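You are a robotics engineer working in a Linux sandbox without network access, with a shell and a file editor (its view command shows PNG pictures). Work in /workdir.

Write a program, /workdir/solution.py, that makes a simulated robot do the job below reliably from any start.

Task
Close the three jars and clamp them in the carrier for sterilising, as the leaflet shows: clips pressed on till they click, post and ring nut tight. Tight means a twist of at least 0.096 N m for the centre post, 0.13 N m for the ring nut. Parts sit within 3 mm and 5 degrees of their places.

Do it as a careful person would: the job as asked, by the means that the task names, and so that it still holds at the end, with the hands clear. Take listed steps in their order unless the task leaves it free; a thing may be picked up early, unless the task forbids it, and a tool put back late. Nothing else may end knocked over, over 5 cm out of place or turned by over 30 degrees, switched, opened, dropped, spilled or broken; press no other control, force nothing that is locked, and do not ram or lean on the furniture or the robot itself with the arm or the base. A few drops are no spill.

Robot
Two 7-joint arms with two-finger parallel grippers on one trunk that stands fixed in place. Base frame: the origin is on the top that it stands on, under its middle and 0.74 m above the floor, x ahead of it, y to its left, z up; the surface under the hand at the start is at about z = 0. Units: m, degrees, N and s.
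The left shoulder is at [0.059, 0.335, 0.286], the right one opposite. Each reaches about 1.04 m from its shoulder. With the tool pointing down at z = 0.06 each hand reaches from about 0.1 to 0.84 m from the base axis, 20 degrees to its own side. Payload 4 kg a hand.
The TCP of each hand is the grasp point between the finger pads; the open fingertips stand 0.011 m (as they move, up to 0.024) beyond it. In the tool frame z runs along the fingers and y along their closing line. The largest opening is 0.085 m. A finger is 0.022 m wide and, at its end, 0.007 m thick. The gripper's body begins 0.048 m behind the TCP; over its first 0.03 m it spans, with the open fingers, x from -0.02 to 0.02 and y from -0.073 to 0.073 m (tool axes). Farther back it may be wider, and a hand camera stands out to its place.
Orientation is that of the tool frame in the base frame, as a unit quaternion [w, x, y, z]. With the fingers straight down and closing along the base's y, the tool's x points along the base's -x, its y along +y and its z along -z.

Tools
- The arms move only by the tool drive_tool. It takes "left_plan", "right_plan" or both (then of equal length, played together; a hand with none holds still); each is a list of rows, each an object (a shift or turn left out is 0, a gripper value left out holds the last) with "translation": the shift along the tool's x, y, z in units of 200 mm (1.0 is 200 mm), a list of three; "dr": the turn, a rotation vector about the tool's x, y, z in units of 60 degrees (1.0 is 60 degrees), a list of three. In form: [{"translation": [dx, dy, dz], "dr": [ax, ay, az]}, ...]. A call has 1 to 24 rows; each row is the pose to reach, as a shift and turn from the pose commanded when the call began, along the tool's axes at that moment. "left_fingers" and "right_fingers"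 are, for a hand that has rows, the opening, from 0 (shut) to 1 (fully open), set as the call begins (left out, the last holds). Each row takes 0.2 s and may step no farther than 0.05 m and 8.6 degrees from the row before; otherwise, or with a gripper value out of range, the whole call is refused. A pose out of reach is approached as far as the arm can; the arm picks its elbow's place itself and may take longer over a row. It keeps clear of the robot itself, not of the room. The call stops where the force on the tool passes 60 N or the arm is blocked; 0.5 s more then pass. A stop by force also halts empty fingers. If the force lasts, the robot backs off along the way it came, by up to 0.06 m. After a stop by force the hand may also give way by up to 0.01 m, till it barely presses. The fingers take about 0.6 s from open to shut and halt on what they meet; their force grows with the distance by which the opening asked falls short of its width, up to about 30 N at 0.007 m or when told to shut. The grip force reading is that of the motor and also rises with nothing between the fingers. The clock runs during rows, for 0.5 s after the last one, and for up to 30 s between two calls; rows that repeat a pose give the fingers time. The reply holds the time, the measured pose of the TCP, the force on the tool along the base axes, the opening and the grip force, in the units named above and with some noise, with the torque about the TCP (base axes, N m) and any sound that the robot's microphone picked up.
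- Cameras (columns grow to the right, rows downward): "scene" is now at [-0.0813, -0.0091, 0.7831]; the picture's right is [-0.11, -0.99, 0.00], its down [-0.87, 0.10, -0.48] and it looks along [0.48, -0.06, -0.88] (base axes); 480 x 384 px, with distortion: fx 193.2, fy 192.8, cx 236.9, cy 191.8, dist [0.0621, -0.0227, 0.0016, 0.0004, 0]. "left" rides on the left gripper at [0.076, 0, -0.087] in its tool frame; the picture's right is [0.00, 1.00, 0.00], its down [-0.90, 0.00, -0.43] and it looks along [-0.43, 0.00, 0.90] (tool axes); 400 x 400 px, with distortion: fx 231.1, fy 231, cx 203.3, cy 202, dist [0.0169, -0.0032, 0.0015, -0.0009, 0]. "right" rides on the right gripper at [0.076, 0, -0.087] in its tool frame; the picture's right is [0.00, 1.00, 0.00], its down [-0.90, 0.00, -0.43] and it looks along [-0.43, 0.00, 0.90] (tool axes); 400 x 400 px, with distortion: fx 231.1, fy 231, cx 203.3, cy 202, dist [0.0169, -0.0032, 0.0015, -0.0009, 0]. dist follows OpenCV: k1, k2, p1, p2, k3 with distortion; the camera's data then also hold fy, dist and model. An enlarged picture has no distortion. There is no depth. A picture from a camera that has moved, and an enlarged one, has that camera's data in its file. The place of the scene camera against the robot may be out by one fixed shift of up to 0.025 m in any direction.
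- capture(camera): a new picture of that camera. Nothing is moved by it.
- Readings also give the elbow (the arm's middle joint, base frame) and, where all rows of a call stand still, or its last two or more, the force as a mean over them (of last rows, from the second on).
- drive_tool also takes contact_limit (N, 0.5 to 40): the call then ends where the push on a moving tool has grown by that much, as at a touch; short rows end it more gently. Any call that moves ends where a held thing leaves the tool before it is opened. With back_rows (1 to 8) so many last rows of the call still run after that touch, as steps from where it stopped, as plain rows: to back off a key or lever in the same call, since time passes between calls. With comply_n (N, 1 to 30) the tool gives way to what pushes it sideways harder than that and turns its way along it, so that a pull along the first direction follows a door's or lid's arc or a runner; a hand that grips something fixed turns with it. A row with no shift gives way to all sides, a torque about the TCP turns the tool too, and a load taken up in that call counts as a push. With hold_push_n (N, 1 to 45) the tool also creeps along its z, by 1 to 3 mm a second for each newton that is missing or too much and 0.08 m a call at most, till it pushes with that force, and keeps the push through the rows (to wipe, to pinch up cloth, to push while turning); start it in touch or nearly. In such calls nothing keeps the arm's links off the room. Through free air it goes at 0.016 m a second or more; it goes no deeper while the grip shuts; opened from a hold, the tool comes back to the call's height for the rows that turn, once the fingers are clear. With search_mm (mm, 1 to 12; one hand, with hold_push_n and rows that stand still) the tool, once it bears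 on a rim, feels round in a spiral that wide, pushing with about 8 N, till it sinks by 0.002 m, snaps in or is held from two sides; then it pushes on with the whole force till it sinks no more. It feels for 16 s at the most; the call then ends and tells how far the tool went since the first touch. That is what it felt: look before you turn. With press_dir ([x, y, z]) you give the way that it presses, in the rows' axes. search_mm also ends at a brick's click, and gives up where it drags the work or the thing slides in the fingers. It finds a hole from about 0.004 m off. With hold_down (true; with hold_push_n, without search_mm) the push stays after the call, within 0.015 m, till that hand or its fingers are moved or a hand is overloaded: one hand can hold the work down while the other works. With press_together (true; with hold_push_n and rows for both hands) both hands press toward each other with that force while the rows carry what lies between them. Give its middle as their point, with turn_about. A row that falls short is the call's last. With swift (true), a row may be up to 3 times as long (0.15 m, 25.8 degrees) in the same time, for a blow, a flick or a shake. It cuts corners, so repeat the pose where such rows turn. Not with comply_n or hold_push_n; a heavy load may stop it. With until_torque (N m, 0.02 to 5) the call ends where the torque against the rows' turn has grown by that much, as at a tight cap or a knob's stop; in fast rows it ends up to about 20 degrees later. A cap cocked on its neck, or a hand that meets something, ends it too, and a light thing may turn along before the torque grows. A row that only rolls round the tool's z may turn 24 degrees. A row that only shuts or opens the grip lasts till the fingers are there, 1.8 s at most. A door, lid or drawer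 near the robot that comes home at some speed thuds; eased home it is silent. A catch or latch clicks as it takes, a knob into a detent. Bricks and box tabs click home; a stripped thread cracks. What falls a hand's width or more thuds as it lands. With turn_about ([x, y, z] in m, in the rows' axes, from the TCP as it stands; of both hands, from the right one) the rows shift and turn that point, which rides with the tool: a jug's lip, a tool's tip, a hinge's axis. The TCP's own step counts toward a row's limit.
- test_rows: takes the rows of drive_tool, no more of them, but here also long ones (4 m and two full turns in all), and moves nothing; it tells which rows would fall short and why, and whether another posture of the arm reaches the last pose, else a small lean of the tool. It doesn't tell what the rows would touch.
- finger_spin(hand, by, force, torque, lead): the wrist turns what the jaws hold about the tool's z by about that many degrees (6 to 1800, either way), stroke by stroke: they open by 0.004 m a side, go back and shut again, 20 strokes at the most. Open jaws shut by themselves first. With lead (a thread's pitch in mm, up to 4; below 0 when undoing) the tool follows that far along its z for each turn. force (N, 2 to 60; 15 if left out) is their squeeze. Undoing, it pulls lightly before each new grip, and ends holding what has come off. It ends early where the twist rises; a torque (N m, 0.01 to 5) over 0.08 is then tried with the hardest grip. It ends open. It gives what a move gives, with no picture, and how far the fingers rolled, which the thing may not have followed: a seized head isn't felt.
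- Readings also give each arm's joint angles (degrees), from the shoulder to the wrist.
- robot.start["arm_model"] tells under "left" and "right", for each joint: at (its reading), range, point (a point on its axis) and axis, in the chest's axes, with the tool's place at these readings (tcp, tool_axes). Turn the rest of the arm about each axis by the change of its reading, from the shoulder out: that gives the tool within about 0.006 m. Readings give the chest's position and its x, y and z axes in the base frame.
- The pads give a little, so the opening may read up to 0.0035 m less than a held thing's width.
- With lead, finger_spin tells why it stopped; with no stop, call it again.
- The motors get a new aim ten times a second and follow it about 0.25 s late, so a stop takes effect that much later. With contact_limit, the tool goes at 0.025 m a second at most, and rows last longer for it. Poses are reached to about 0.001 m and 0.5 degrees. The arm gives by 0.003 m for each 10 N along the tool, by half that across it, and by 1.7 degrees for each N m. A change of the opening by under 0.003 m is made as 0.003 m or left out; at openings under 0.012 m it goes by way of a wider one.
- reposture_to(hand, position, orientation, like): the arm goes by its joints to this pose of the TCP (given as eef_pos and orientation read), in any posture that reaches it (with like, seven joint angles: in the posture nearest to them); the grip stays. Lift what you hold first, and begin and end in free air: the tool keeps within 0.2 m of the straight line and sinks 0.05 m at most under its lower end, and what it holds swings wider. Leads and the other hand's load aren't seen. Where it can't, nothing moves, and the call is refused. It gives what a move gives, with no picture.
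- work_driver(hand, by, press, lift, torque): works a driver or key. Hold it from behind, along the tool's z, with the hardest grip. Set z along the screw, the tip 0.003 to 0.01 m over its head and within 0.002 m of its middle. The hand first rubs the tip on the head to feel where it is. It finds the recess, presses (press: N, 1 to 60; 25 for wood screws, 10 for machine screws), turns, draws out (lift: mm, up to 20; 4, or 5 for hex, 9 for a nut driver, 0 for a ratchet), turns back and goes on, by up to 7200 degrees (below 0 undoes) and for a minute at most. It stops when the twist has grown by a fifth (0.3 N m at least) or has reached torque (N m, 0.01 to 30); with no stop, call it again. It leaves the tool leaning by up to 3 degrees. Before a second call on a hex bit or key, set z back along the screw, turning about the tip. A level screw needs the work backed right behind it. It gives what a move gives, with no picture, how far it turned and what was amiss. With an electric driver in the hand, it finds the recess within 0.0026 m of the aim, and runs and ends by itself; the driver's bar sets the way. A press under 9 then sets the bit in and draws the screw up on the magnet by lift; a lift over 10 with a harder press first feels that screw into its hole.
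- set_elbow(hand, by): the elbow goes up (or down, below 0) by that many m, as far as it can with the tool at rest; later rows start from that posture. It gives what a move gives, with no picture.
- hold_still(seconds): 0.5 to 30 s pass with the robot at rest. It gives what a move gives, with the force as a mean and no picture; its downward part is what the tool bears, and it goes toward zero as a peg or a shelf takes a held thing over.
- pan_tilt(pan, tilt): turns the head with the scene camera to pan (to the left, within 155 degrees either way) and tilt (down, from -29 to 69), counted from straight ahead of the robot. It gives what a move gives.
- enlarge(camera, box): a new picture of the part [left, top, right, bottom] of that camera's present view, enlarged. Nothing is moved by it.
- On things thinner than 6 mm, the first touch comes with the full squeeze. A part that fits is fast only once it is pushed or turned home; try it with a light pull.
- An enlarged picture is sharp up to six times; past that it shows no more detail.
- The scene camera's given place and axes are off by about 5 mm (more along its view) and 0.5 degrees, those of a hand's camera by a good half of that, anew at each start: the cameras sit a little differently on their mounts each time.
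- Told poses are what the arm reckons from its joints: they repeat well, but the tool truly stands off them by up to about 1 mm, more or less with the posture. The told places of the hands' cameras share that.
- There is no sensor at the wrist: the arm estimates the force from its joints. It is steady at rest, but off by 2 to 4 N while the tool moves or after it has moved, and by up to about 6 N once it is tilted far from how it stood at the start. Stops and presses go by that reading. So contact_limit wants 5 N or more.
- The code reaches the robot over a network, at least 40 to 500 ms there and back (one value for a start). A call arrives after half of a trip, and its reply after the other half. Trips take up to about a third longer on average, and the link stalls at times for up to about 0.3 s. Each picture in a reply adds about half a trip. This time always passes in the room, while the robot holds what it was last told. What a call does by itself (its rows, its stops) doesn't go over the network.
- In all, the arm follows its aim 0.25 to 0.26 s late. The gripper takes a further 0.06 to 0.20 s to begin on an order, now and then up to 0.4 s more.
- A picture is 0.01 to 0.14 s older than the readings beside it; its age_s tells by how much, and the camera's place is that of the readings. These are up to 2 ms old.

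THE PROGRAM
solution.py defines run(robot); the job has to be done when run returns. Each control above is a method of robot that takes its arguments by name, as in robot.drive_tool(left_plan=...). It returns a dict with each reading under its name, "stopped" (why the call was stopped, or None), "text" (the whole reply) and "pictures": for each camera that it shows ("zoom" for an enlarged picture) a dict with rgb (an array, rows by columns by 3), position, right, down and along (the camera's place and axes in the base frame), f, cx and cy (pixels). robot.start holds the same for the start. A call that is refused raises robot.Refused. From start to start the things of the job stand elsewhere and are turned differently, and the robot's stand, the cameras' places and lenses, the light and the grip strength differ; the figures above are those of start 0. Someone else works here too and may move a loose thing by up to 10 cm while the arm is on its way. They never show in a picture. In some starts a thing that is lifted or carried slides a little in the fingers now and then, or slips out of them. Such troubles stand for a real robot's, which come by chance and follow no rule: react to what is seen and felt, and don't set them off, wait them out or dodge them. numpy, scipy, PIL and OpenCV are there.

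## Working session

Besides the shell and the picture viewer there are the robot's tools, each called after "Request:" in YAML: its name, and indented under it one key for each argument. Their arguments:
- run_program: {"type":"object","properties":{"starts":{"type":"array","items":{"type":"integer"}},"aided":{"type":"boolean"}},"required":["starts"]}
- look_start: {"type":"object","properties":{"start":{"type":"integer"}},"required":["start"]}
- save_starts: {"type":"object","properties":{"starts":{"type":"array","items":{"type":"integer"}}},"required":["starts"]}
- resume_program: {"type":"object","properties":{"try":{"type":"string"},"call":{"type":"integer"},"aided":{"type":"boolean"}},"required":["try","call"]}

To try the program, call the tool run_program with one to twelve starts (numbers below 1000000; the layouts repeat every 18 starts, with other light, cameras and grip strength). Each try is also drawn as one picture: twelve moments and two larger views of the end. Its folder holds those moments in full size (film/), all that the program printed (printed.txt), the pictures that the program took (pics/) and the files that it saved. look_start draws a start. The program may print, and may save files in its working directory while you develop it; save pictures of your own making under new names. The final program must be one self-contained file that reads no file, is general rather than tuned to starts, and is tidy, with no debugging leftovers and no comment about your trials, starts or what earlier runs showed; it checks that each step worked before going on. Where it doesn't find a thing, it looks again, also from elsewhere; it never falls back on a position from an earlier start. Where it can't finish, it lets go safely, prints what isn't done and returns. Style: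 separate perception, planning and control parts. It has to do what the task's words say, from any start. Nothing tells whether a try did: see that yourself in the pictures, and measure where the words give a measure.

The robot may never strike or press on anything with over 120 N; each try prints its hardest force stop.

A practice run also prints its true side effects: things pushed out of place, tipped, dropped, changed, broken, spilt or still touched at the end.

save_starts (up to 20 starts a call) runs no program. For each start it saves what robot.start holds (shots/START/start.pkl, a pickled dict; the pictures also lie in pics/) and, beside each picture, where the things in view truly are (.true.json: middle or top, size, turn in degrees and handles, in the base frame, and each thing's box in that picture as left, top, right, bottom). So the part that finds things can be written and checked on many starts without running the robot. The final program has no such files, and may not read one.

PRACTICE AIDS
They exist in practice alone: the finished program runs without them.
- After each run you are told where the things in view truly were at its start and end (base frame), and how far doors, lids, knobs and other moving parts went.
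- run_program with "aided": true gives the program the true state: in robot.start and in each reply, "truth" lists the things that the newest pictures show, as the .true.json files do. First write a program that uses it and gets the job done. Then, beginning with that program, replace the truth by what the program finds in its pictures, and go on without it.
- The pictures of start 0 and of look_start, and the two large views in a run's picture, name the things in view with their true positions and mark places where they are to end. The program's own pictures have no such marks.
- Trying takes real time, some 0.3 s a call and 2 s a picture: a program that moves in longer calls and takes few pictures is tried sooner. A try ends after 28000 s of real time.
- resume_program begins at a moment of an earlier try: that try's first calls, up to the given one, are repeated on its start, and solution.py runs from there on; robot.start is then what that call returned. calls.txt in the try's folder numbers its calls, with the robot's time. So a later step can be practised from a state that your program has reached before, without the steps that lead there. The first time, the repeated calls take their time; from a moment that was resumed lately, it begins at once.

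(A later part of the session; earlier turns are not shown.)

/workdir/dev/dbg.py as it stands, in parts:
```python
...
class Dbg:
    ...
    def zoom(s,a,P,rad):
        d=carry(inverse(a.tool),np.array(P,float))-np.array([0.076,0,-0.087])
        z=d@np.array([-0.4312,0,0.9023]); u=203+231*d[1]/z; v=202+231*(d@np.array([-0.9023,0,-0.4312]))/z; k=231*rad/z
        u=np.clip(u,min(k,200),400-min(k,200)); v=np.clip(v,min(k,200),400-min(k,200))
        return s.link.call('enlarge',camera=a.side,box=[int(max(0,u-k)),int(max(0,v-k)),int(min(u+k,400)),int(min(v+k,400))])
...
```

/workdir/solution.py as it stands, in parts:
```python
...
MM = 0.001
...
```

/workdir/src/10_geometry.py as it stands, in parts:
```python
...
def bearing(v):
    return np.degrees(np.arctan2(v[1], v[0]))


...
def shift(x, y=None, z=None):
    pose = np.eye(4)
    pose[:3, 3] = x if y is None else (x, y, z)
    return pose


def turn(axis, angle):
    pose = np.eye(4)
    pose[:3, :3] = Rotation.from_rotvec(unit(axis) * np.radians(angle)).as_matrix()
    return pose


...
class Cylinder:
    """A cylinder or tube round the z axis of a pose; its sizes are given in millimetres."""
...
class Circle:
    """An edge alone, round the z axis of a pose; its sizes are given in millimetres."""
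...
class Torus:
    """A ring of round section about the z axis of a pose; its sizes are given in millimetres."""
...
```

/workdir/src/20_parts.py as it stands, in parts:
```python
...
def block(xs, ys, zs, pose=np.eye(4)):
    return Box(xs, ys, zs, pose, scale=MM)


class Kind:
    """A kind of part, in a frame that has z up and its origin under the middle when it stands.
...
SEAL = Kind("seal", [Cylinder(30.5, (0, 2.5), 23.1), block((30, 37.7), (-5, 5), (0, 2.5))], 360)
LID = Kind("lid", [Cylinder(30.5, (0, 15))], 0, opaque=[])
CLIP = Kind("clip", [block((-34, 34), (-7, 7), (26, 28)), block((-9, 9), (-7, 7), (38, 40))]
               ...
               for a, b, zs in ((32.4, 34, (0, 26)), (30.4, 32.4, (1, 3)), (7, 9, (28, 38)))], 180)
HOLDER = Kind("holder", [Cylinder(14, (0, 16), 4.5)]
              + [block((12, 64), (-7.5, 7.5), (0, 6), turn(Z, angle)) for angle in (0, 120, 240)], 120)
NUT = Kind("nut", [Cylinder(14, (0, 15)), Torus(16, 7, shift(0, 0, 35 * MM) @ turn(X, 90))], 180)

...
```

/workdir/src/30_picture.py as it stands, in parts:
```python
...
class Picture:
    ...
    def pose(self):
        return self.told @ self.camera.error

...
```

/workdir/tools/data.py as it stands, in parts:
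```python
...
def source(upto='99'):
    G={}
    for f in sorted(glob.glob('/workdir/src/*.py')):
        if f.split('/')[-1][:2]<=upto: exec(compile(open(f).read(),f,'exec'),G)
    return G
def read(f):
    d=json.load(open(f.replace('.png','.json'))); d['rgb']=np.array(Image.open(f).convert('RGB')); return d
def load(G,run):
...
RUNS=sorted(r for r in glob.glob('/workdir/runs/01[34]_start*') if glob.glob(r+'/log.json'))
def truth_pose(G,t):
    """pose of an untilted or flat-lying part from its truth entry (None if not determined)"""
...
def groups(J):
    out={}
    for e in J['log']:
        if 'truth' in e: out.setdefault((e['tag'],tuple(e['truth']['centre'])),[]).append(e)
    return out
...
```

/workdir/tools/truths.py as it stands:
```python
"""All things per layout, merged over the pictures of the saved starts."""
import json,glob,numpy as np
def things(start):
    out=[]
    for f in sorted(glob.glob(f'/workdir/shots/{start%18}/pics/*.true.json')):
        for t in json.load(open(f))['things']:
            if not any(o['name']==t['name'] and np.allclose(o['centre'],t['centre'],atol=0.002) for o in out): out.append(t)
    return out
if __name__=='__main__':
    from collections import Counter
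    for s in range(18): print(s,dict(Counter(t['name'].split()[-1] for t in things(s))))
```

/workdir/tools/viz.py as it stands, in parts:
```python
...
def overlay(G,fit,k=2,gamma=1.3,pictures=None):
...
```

View /workdir/v/t.png

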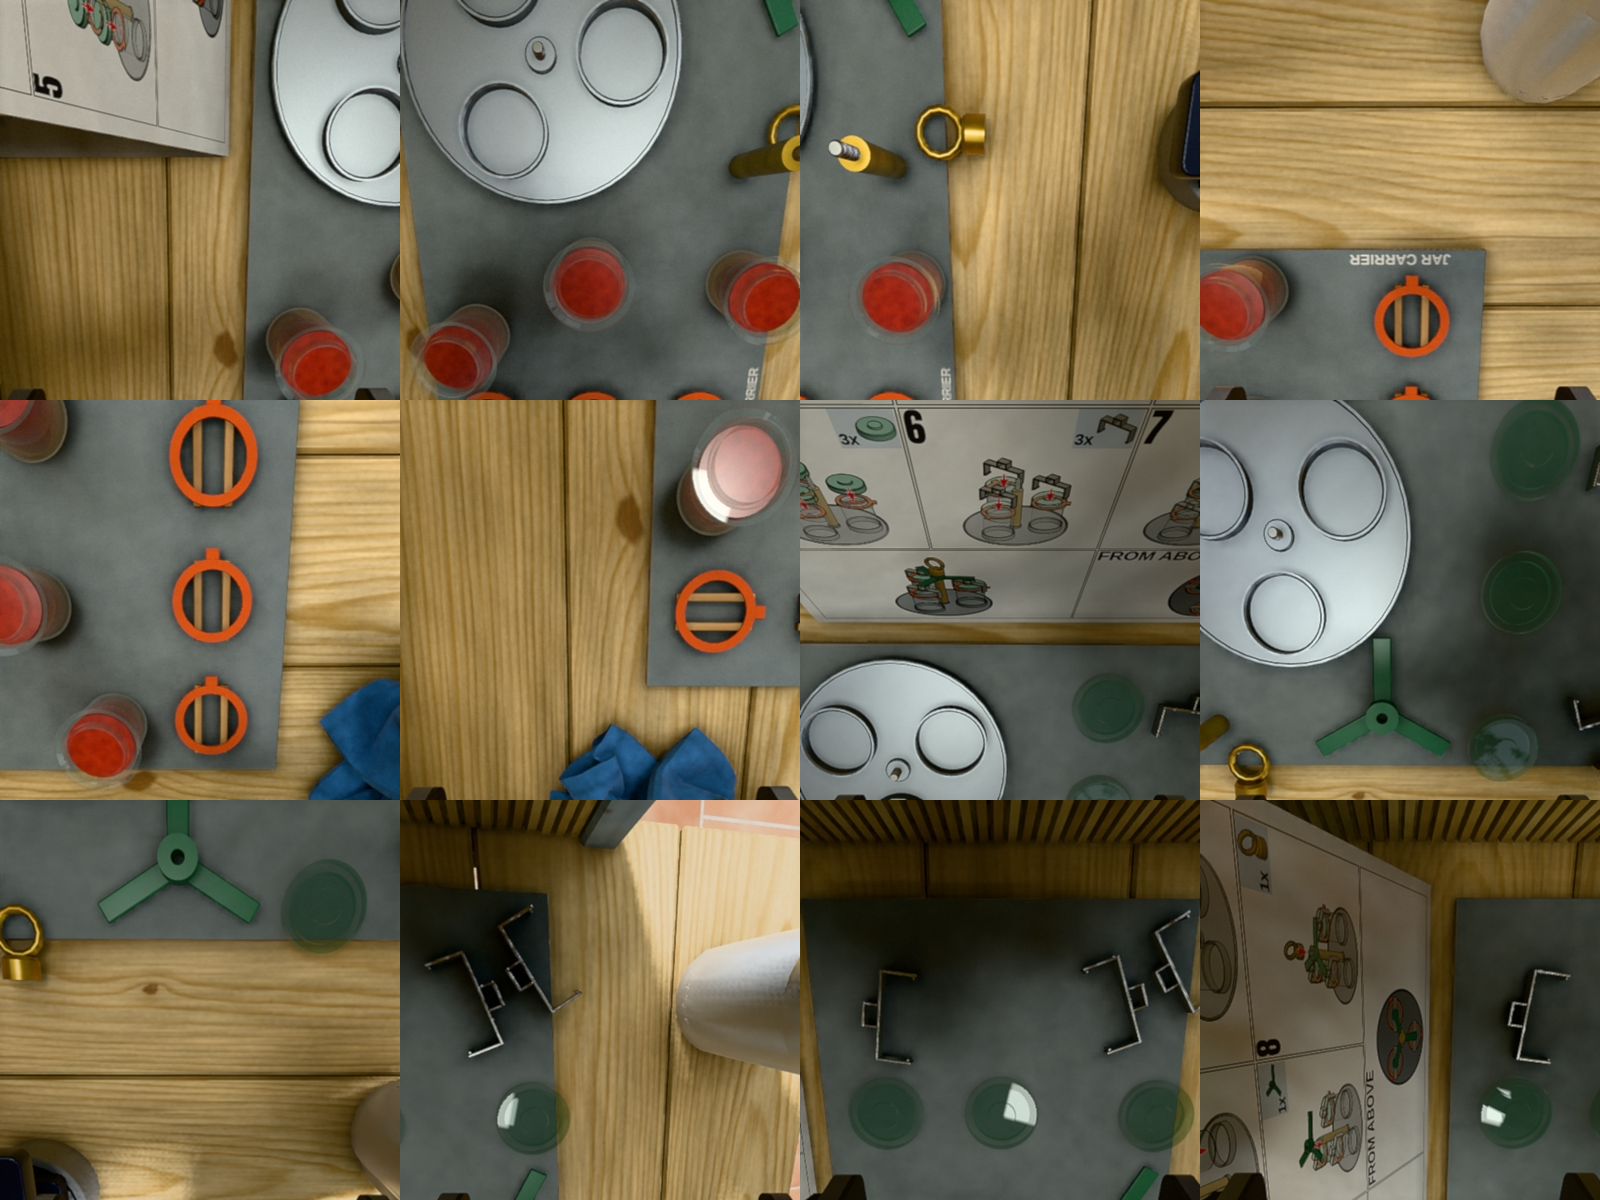

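```bash
cd /workdir && python3 - <<'E'
import re
p='src/20_parts.py'; s=open(p).read()
s=s.replace('LID = Kind("lid", [Cylinder(30.5, (0, 15))], 0, opaque=[])',
'''LID = Kind("lid", [Cylinder(30.7, (0, 12.3)), Cylinder(12.1, (12.3, 15))], 0, opaque=[],
           shown=[Cylinder(30.7, (0.2, 10.7)), Circle(29, 12.4), Circle(24.6, 0), Circle(23.7, 7.8), Circle(12.1, 12.3),
                  Circle(12.1, 15)])''')
s=s.replace('Cylinder(14, (0, 16), 4.5)','Cylinder(14, (0, 16.4), 4.4)').replace('(-7.5, 7.5), (0, 6)','(-7.5, 7.5), (0, 8)')
s=s.replace('[Cylinder(14, (0, 15)), Torus(16, 7, shift(0, 0, 35 * MM) @ turn(X, 90))]','[Cylinder(13.9, (0, 14.7)), Cylinder(11, (14.7, 18)), Torus(15.5, 7, shift(0, 0, 34.5 * MM) @ turn(X, 90))]')
open(p,'w').write(s)
E
cat >> tools/data.py <<'E'
def calibrated(G,run):
    """loads a run and calibrates both hand cameras on the carrier"""
    J=load(G,run); g=J['board']@G['shift'](0.04,0,0.01)@G['turn'](G['Z'],60); J['carrier']={}
    for s in('left','right'):
        J['carrier'][s]=G['Fit'](G['CARRIER'],g,[e['pic'] for e in J['log'] if e['tag']=='carrier' and e['side']==s],G['leeway']((5,5,0.2),(0.1,0.1,5)),(0.004,0.003,0.002,0.001,0.0006,0.0004),calibrate=True)
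    return J
E
cat > /tmp/a.py <<'E'
import sys,time; sys.path.insert(0,'/workdir/tools')
from data import *; from viz import *
G=source('44'); globals().update({k:v for k,v in G.items() if not k.startswith('__')})
np.set_printoptions(precision=2,suppress=True,linewidth=200)
fits={'holder':[],'nut':[],'lid':[]}; ims=[]
for run in RUNS:
    J=calibrated(G,run)
    print(run[-7:],[(round(f.score,2),((f.pose[:3,3]-f.guess[:3,3])*1e3).round(1)) for f in J['carrier'].values()])
    for (tag,c),es in groups(J).items():
        t=es[0]['truth']
        if tag in fits and t['tilt']==0:
            k={'holder':HOLDER,'nut':NUT,'lid':LID}[tag]; g=truth_pose(G,t)
            f=max((Fit(k,g@turn(Z,a),[e['pic'] for e in es],STANDING) for a in ((0,90) if k is NUT else (0,))),key=lambda f:f.score)
            print('   ',tag,round(f.score,2),((f.pose[:3,3]-g[:3,3])*1e3).round(1),round(bearing(f.pose[:3,0])-bearing(g[:3,0]),1),t['size'])
            fits[tag].append(f)
for tag in fits:
    for f in fits[tag][:2]: ims+=overlay(G,f,k=1)[:3]
M=Image.new('RGB',(400*6,400*3))
for i,im in enumerate(ims): M.paste(im,((i%6)*400,(i//6)*400))
M.resize((1800,900),Image.LANCZOS).save('/workdir/v/t.png')
E
python3 /tmp/a.py
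```

```text
start18 [(np.float64(0.63), array([-0.2, -0.6,  0. ])), (np.float64(0.62), array([ 0.5, -0.2, -0.1]))]
    lid 0.73 [ 0.1 -0.5 -0.1] 0.0 [0.061, 0.061, 0.015]
    lid 0.77 [-0.1 -0.4 -0.1] 0.0 [0.061, 0.061, 0.015]
    lid 0.77 [ 0.  -0.8 -0.1] -0.0 [0.061, 0.061, 0.015]
    holder 0.51 [-0.2  0.7  0. ] -0.4 [0.122, 0.106, 0.016]
start19 [(np.float64(0.59), array([ 0.8,  1.2, -0. ])), (np.float64(0.6), array([ 1.2,  0.2, -0. ]))]
    lid 0.61 [1.  0.5 0. ] -0.0 [0.061, 0.061, 0.015]
    lid 0.66 [1.2 0.7 0.2] -0.0 [0.061, 0.061, 0.015]
    holder 0.49 [0.8 0.1 0. ] -0.2 [0.122, 0.106, 0.016]
start20 [(np.float64(0.63), array([-0.3,  0.6, -0. ])), (np.float64(0.61), array([ 0.7,  1.2, -0. ]))]
    lid 0.75 [ 0.7  0.3 -0. ] -0.0 [0.061, 0.061, 0.015]
    lid 0.75 [ 0.7  0.6 -0.1] -0.0 [0.061, 0.061, 0.015]
    holder 0.47 [-0.2  0.1  0. ] -0.4 [0.122, 0.106, 0.016]
start21 [(np.float64(0.64), array([ 0.6, -0.3,  0. ])), (np.float64(0.63), array([-0.4, -0.3, -0.1]))]
    holder 0.52 [-0.6  0.3 -0. ] -0.0 [0.122, 0.106, 0.016]
    lid 0.05 [-1.  -1.8 -0. ] 0.0 [0.061, 0.061, 0.015]
    lid 0.78 [-0.1  0.2 -0.1] 0.0 [0.061, 0.061, 0.015]
    lid 0.8 [ 0.3 -0.3 -0.1] -0.0 [0.061, 0.061, 0.015]
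start23 [(np.float64(0.63), array([ 0.2, -0.4, -0.1])), (np.float64(0.61), array([-1. ,  0.2, -0. ]))]
    lid 0.56 [-0.8 -0.   0.1] 0.0 [0.061, 0.061, 0.015]
    lid 0.58 [-1.   0.1  0. ] 0.0 [0.061, 0.061, 0.015]
    lid 0.66 [-0.9  0.4 -0.1] -0.0 [0.061, 0.061, 0.015]
    holder 0.51 [-1.1 -0.3  0.2] -0.2 [0.122, 0.106, 0.016]
    nut 0.68 [-1.4 -0.3  0.1] 0.0 [0.04, 0.028, 0.054]
start24 [(np.float64(0.64), array([ 0.1, -0.2, -0.1])), (np.float64(0.61), array([ 0.3, -1. , -0.1]))]
    lid 0.73 [-0.1 -1.5  0.1] -0.0 [0.061, 0.061, 0.015]
    lid 0.72 [ 0.4 -1.7 -0.1] -0.0 [0.061, 0.061, 0.015]
    lid 0.74 [ 0.7 -0.9  0.1] 0.0 [0.061, 0.061, 0.015]
    holder 0.48 [ 0.3 -1.2  0. ] 0.0 [0.122, 0.106, 0.016]
    nut 0.65 [ 0.8 -0.6 -0.1] 1.0 [0.04, 0.028, 0.054]
start25 [(np.float64(0.54), array([ 0.5, -0.1,  0. ])), (np.float64(0.56), array([-0.3, -0.5,  0. ]))]
    lid 0.58 [-0.4 -1.3 -0.4] 0.0 [0.061, 0.061, 0.015]
    lid 0.57 [-0.3 -1.4 -0.4] -0.0 [0.061, 0.061, 0.015]
    holder 0.48 [ 0.1 -0.5  0.1] 0.1 [0.122, 0.106, 0.016]
start26 [(np.float64(0.62), array([ 0.3,  0.7, -0. ])), (np.float64(0.63), array([0.4, 0.2, 0. ]))]
    lid 0.71 [0.8 0.4 0.2] -0.0 [0.061, 0.061, 0.015]
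    lid 0.71 [0.9 0.6 0.2] 0.0 [0.061, 0.061, 0.015]
    lid 0.74 [1.2 0.1 0.1] -0.0 [0.061, 0.061, 0.015]
```

View /workdir/v/t.png

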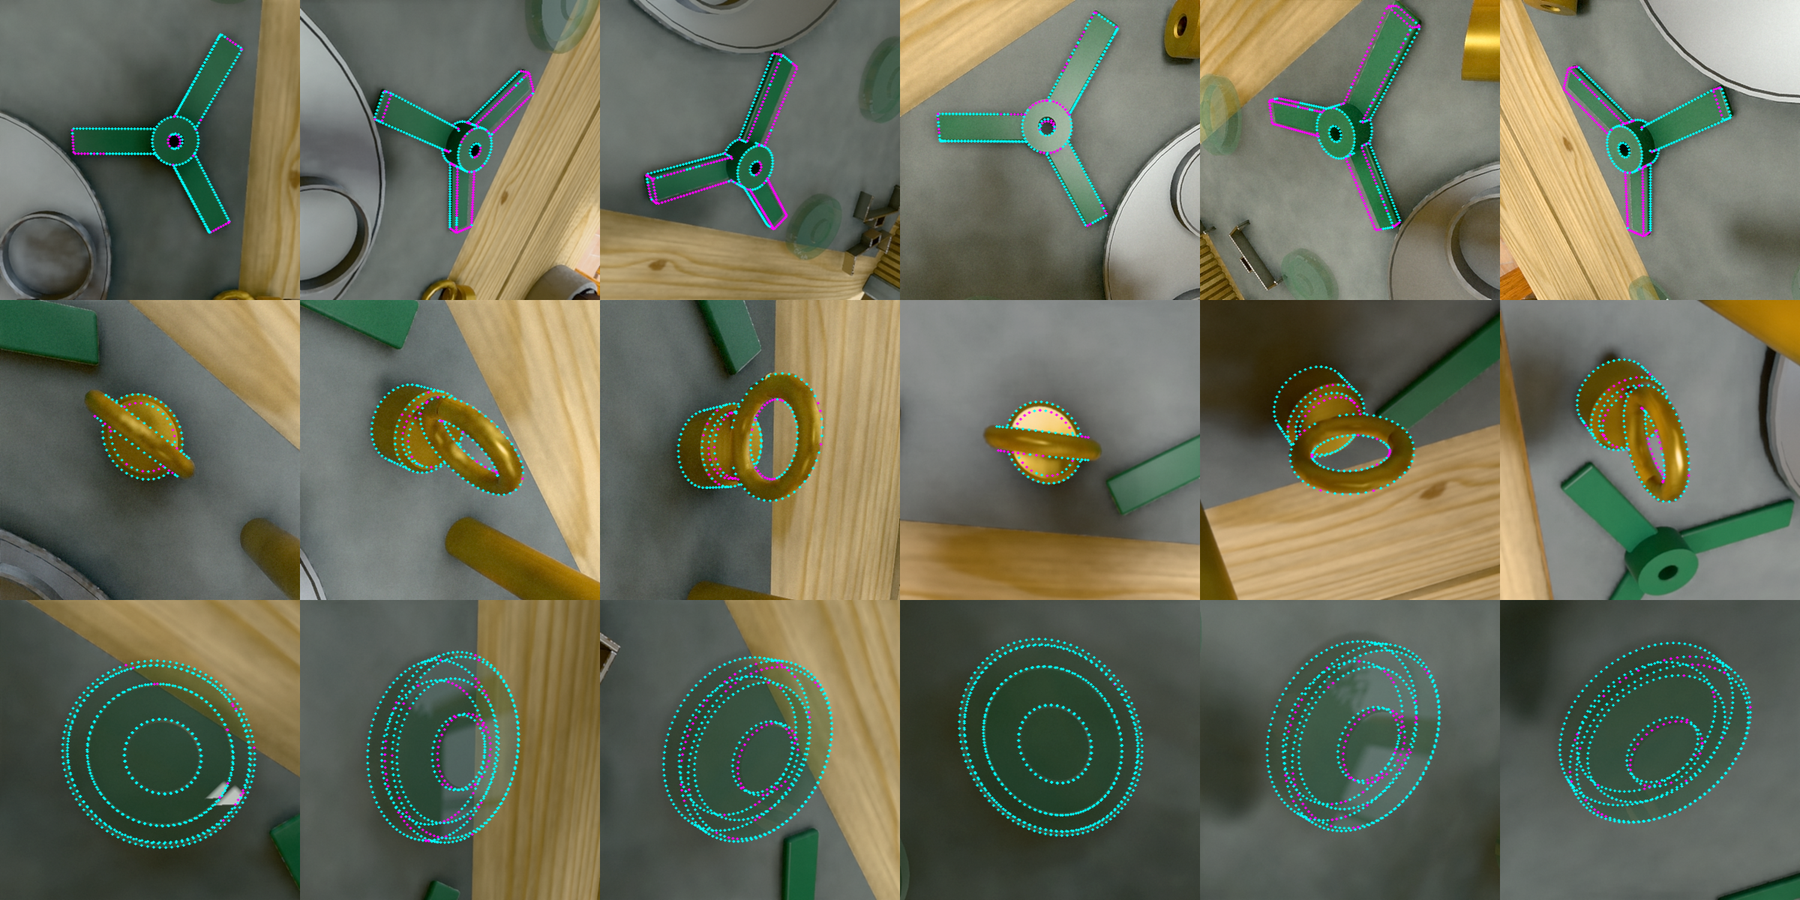

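```bash
cd /workdir && cat > /tmp/b.py <<'E'
import sys,time; sys.path.insert(0,'/workdir/tools')
from data import *; from viz import *
G=source('44'); globals().update({k:v for k,v in G.items() if not k.startswith('__')})
np.set_printoptions(precision=2,suppress=True,linewidth=200)
which=sys.argv[1]
fits=[]
for run in RUNS:
    J=calibrated(G,run)
    for (tag,c),es in groups(J).items():
        t=es[0]['truth']
        if tag==which and t['tilt']==0:
            k={'holder':HOLDER,'nut':NUT,'lid':LID}[tag]; g=truth_pose(G,t)
            f=max((Fit(k,g@turn(Z,a),[e['pic'] for e in es],STANDING) for a in ((0,90) if k is NUT else (0,))),key=lambda f:f.score)
            fits.append(f)
def holder(hr,hz,b,L,w,z0,z1): return Kind('h',[Cylinder(hr,(0,hz),b)]+[block((12,L),(-w,w),(z0,z1),turn(Z,a)) for a in (0,120,240)],120)
def nut(r,z,r2,z2,R,t,c): return Kind('n',[Cylinder(r,(0,z)),Cylinder(r2,(z,z2)),Torus(R,t,shift(0,0,c*MM)@turn(X,90))],180)
make,p={'holder':(holder,[14,16.2,4.4,64,7.5,0,6]),'nut':(nut,[13.9,14.7,11,18,15.5,7,34.5])}[which]
def sc(p):
    k=make(*p); return np.mean([Fit(k,f.pose,[t.picture for t in f.traces],STANDING,(0.0006,)).score for f in fits[:5]])
best=sc(p); print(best)
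for step in (0.8,0.4,0.2):
    for i in range(len(p)):
        for s in (1,-1):
            while True:
                q=list(p); q[i]+=s*step; v=sc(q)
                if v>best: best,p=v,q
                else: break
    print(step,round(best,3),np.array(p))
E
(python3 /tmp/b.py holder > /tmp/h.txt &  python3 /tmp/b.py nut > /tmp/n.txt; wait); cat /tmp/h.txt /tmp/n.txt; python3 - <<'E'
import sys; sys.path.insert(0,'/workdir/tools')
from truths import things
for s in range(18):
    print(s,' | '.join(f"{t['name'].split()[-1]} {t['centre'][0]:.3f},{t['centre'][1]:.3f} y{t['yaw']} t{t['tilt']}" for t in things(s) if t['name'].split()[-1] in('nut','clip') or (t['tilt']>0 and 'leaf' not in t['name'])))
E
```

```text
0.5327848252348109
0.8 0.738 [14.  15.4  4.4 65.6  7.5  0.8  3.6]
0.4 0.767 [14.  16.2  4.4 65.6  7.5  0.8  3.6]
0.2 0.769 [14.  16.2  4.4 65.8  7.5  1.   3.6]
0.662042955100201
0.8 0.757 [13.9 13.9 11.8 17.2 15.5  6.2 34.5]
0.4 0.783 [13.9 13.9 12.2 17.2 15.9  6.2 34.1]
0.2 0.795 [13.9 14.1 12.  17.2 15.9  6.4 34.1]
0 clip 0.274,-0.329 y-70.0 t90 | clip 0.228,-0.355 y121.0 t90 | clip 0.453,-0.319 y83.0 t90 | nut 0.212,-0.008 y88.0 t91
1 lid 0.209,-0.256 y116.0 t17 | clip 0.263,-0.396 y4.0 t90 | clip 0.335,-0.307 y14.0 t90 | clip 0.429,-0.389 y165.0 t90 | nut 0.270,-0.023 y151.0 t106
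2 lid 0.358,-0.412 y-132.0 t7 | clip 0.214,-0.398 y-108.0 t117 | clip 0.308,-0.296 y-171.0 t90 | clip 0.482,-0.406 y84.0 t92 | nut 0.257,0.055 y38.0 t106Traceback (most recent call last):
  File "<stdin>", line 4, in <module>
  File "<stdin>", line 4, in <genexpr>
KeyError: 'tilt'
```

```bash
cd /workdir && python3 - <<'E'
import sys; sys.path.insert(0,'/workdir/tools')
from truths import things
for s in range(18):
    print(s,' | '.join(f"{t['name'].split()[-1]} {t['centre'][0]:.3f},{t['centre'][1]:.3f} y{t['yaw']:.0f} t{t.get('tilt')}" for t in things(s) if t['name'].split()[-1] in('nut','clip') or (t.get('tilt',0)>0 and 'leaf' not in t['name'])))
print([t for t in things(3) if 'tilt' not in t])
E
python3 - <<'E'
import json,glob
from PIL import Image
ims=[]
for run in ['013_start18','013_start26']:
    J=json.load(open(f'/workdir/runs/{run}/log.json')); files=sorted(glob.glob(f'/workdir/runs/{run}/pics/*zoom.png'))
    for tag in ('holder','nut'):
        ims+=[Image.open(f) for f,e in zip(files,J['log']) if e['tag']==tag][1:3]
M=Image.new('RGB',(1600,800))
for i,im in enumerate(ims): M.paste(im,((i%4)*400,(i//4)*400))
M.save('/workdir/v/t.png')
E
```

```text
0 clip 0.274,-0.329 y-70 t90 | clip 0.228,-0.355 y121 t90 | clip 0.453,-0.319 y83 t90 | nut 0.212,-0.008 y88 t91
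1 lid 0.209,-0.256 y116 t17 | clip 0.263,-0.396 y4 t90 | clip 0.335,-0.307 y14 t90 | clip 0.429,-0.389 y165 t90 | nut 0.270,-0.023 y151 t106
2 lid 0.358,-0.412 y-132 t7 | clip 0.214,-0.398 y-108 t117 | clip 0.308,-0.296 y-171 t90 | clip 0.482,-0.406 y84 t92 | nut 0.257,0.055 y38 t106
3 clip 0.300,-0.459 y-37 t119 | clip 0.255,-0.384 y-87 t90 | clip 0.422,-0.423 y-36 t90 | nut 0.201,-0.071 y-90 t121
4 clip 0.244,-0.412 y31 t113 | clip 0.315,-0.345 y-90 t0 | clip 0.449,-0.358 y-88 t90 | nut 0.155,-0.036 y-90 t121
5 clip 0.240,-0.415 y-15 t109 | clip 0.274,-0.314 y126 t90 | clip 0.348,-0.377 y-39 t90 | nut 0.200,-0.045 y-90 t0
6 jar 0.143,0.091 y-97 t87 | jar 0.586,0.120 y-94 t87 | clip 0.221,-0.363 y-126 t90 | clip 0.338,-0.348 y93 t90 | clip 0.382,-0.408 y-90 t90 | nut 0.250,-0.045 y-90 t0
7 lid 0.163,-0.253 y122 t19 | clip 0.253,-0.410 y-32 t115 | clip 0.315,-0.345 y-90 t0 | clip 0.378,-0.341 y-169 t90 | nut 0.167,0.057 y69 t91
8 jar 0.580,0.104 y94 t87 | holder 0.202,-0.137 y-49 t10 | clip 0.301,-0.408 y-176 t90 | clip 0.346,-0.372 y19 t90 | clip 0.470,-0.391 y165 t90 | nut 0.208,0.019 y152 t90
9 clip 0.300,-0.397 y-34 t90 | clip 0.225,-0.386 y147 t90 | clip 0.383,-0.330 y171 t90 | nut 0.223,-0.031 y102 t91
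10 clip 0.210,-0.347 y148 t83 | clip 0.307,-0.302 y-166 t90 | clip 0.421,-0.309 y159 t90 | nut 0.269,-0.029 y-81 t106
11 jar 0.580,0.100 y83 t87 | clip 0.230,-0.323 y-58 t90 | clip 0.336,-0.363 y-25 t90 | clip 0.461,-0.391 y-143 t90 | nut 0.250,-0.045 y-90 t0
12 lid 0.208,-0.278 y-13 t16 | holder 0.223,-0.158 y97 t12 | clip 0.244,-0.407 y163 t90 | clip 0.331,-0.367 y28 t90 | clip 0.481,-0.298 y171 t90 | nut 0.250,-0.045 y-90 t0
13 clip 0.285,-0.398 y82 t90 | clip 0.331,-0.301 y-5 t90 | clip 0.426,-0.391 y157 t90 | nut 0.250,-0.045 y-90 t0
14 clip 0.327,-0.396 y81 t90 | clip 0.213,-0.402 y121 t90 | clip 0.422,-0.410 y157 t90 | nut 0.351,-0.316 y22 t106
15 jar 0.097,0.122 y100 t87 | clip 0.176,-0.340 y180 t90 | clip 0.316,-0.410 y36 t116 | clip 0.442,-0.335 y-116 t90 | nut 0.200,-0.045 y-90 t0
16 jar 0.164,0.023 y110 t87 | jar 0.578,0.098 y-100 t87 | clip 0.271,-0.326 y-81 t90 | clip 0.302,-0.393 y-12 t90 | clip 0.469,-0.372 y96 t90 | nut 0.201,-0.032 y1 t100
17 jar 0.584,0.128 y-106 t87 | clip 0.270,-0.415 y12 t109 | clip 0.326,-0.358 y96 t90 | clip 0.424,-0.387 y-109 t90 | nut 0.218,0.017 y66 t91
[{'name': 'blue hand towel', 'centre': [0.208, -0.537, 0.585], 'corners': [[0.07, -0.53, 0.71], [0.068, -0.549, 0.706], [0.345, -0.545, 0.581], [0.343, -0.53, 0.694]], 'top_z': 0.721, 'own_corners': [[0.335, -0.536, 0.433], [0.098, -0.529, 0.444], [0.073, -0.54, 0.456], [0.343, -0.547, 0.461]], 'lies_open': 0.06}, {'name': 'little blue t-shirt', 'centre': [0.486, 0.383, 0.035], 'corners': [[0.388, 0.461, 0.006], [0.471, 0.282, 0.005], [0.603, 0.367, 0.002], [0.482, 0.483, 0.003]], 'top_z': 0.118, 'own_corners': [[0.411, 0.385, 0.002], [0.477, 0.39, 0.001], [0.539, 0.292, 0.001], [0.428, 0.465, 0.001]], 'lies_open': 0.21, 'neck': [0.575, 0.36, 0.002], 'box': [287, 104, 405, 219]}]
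```

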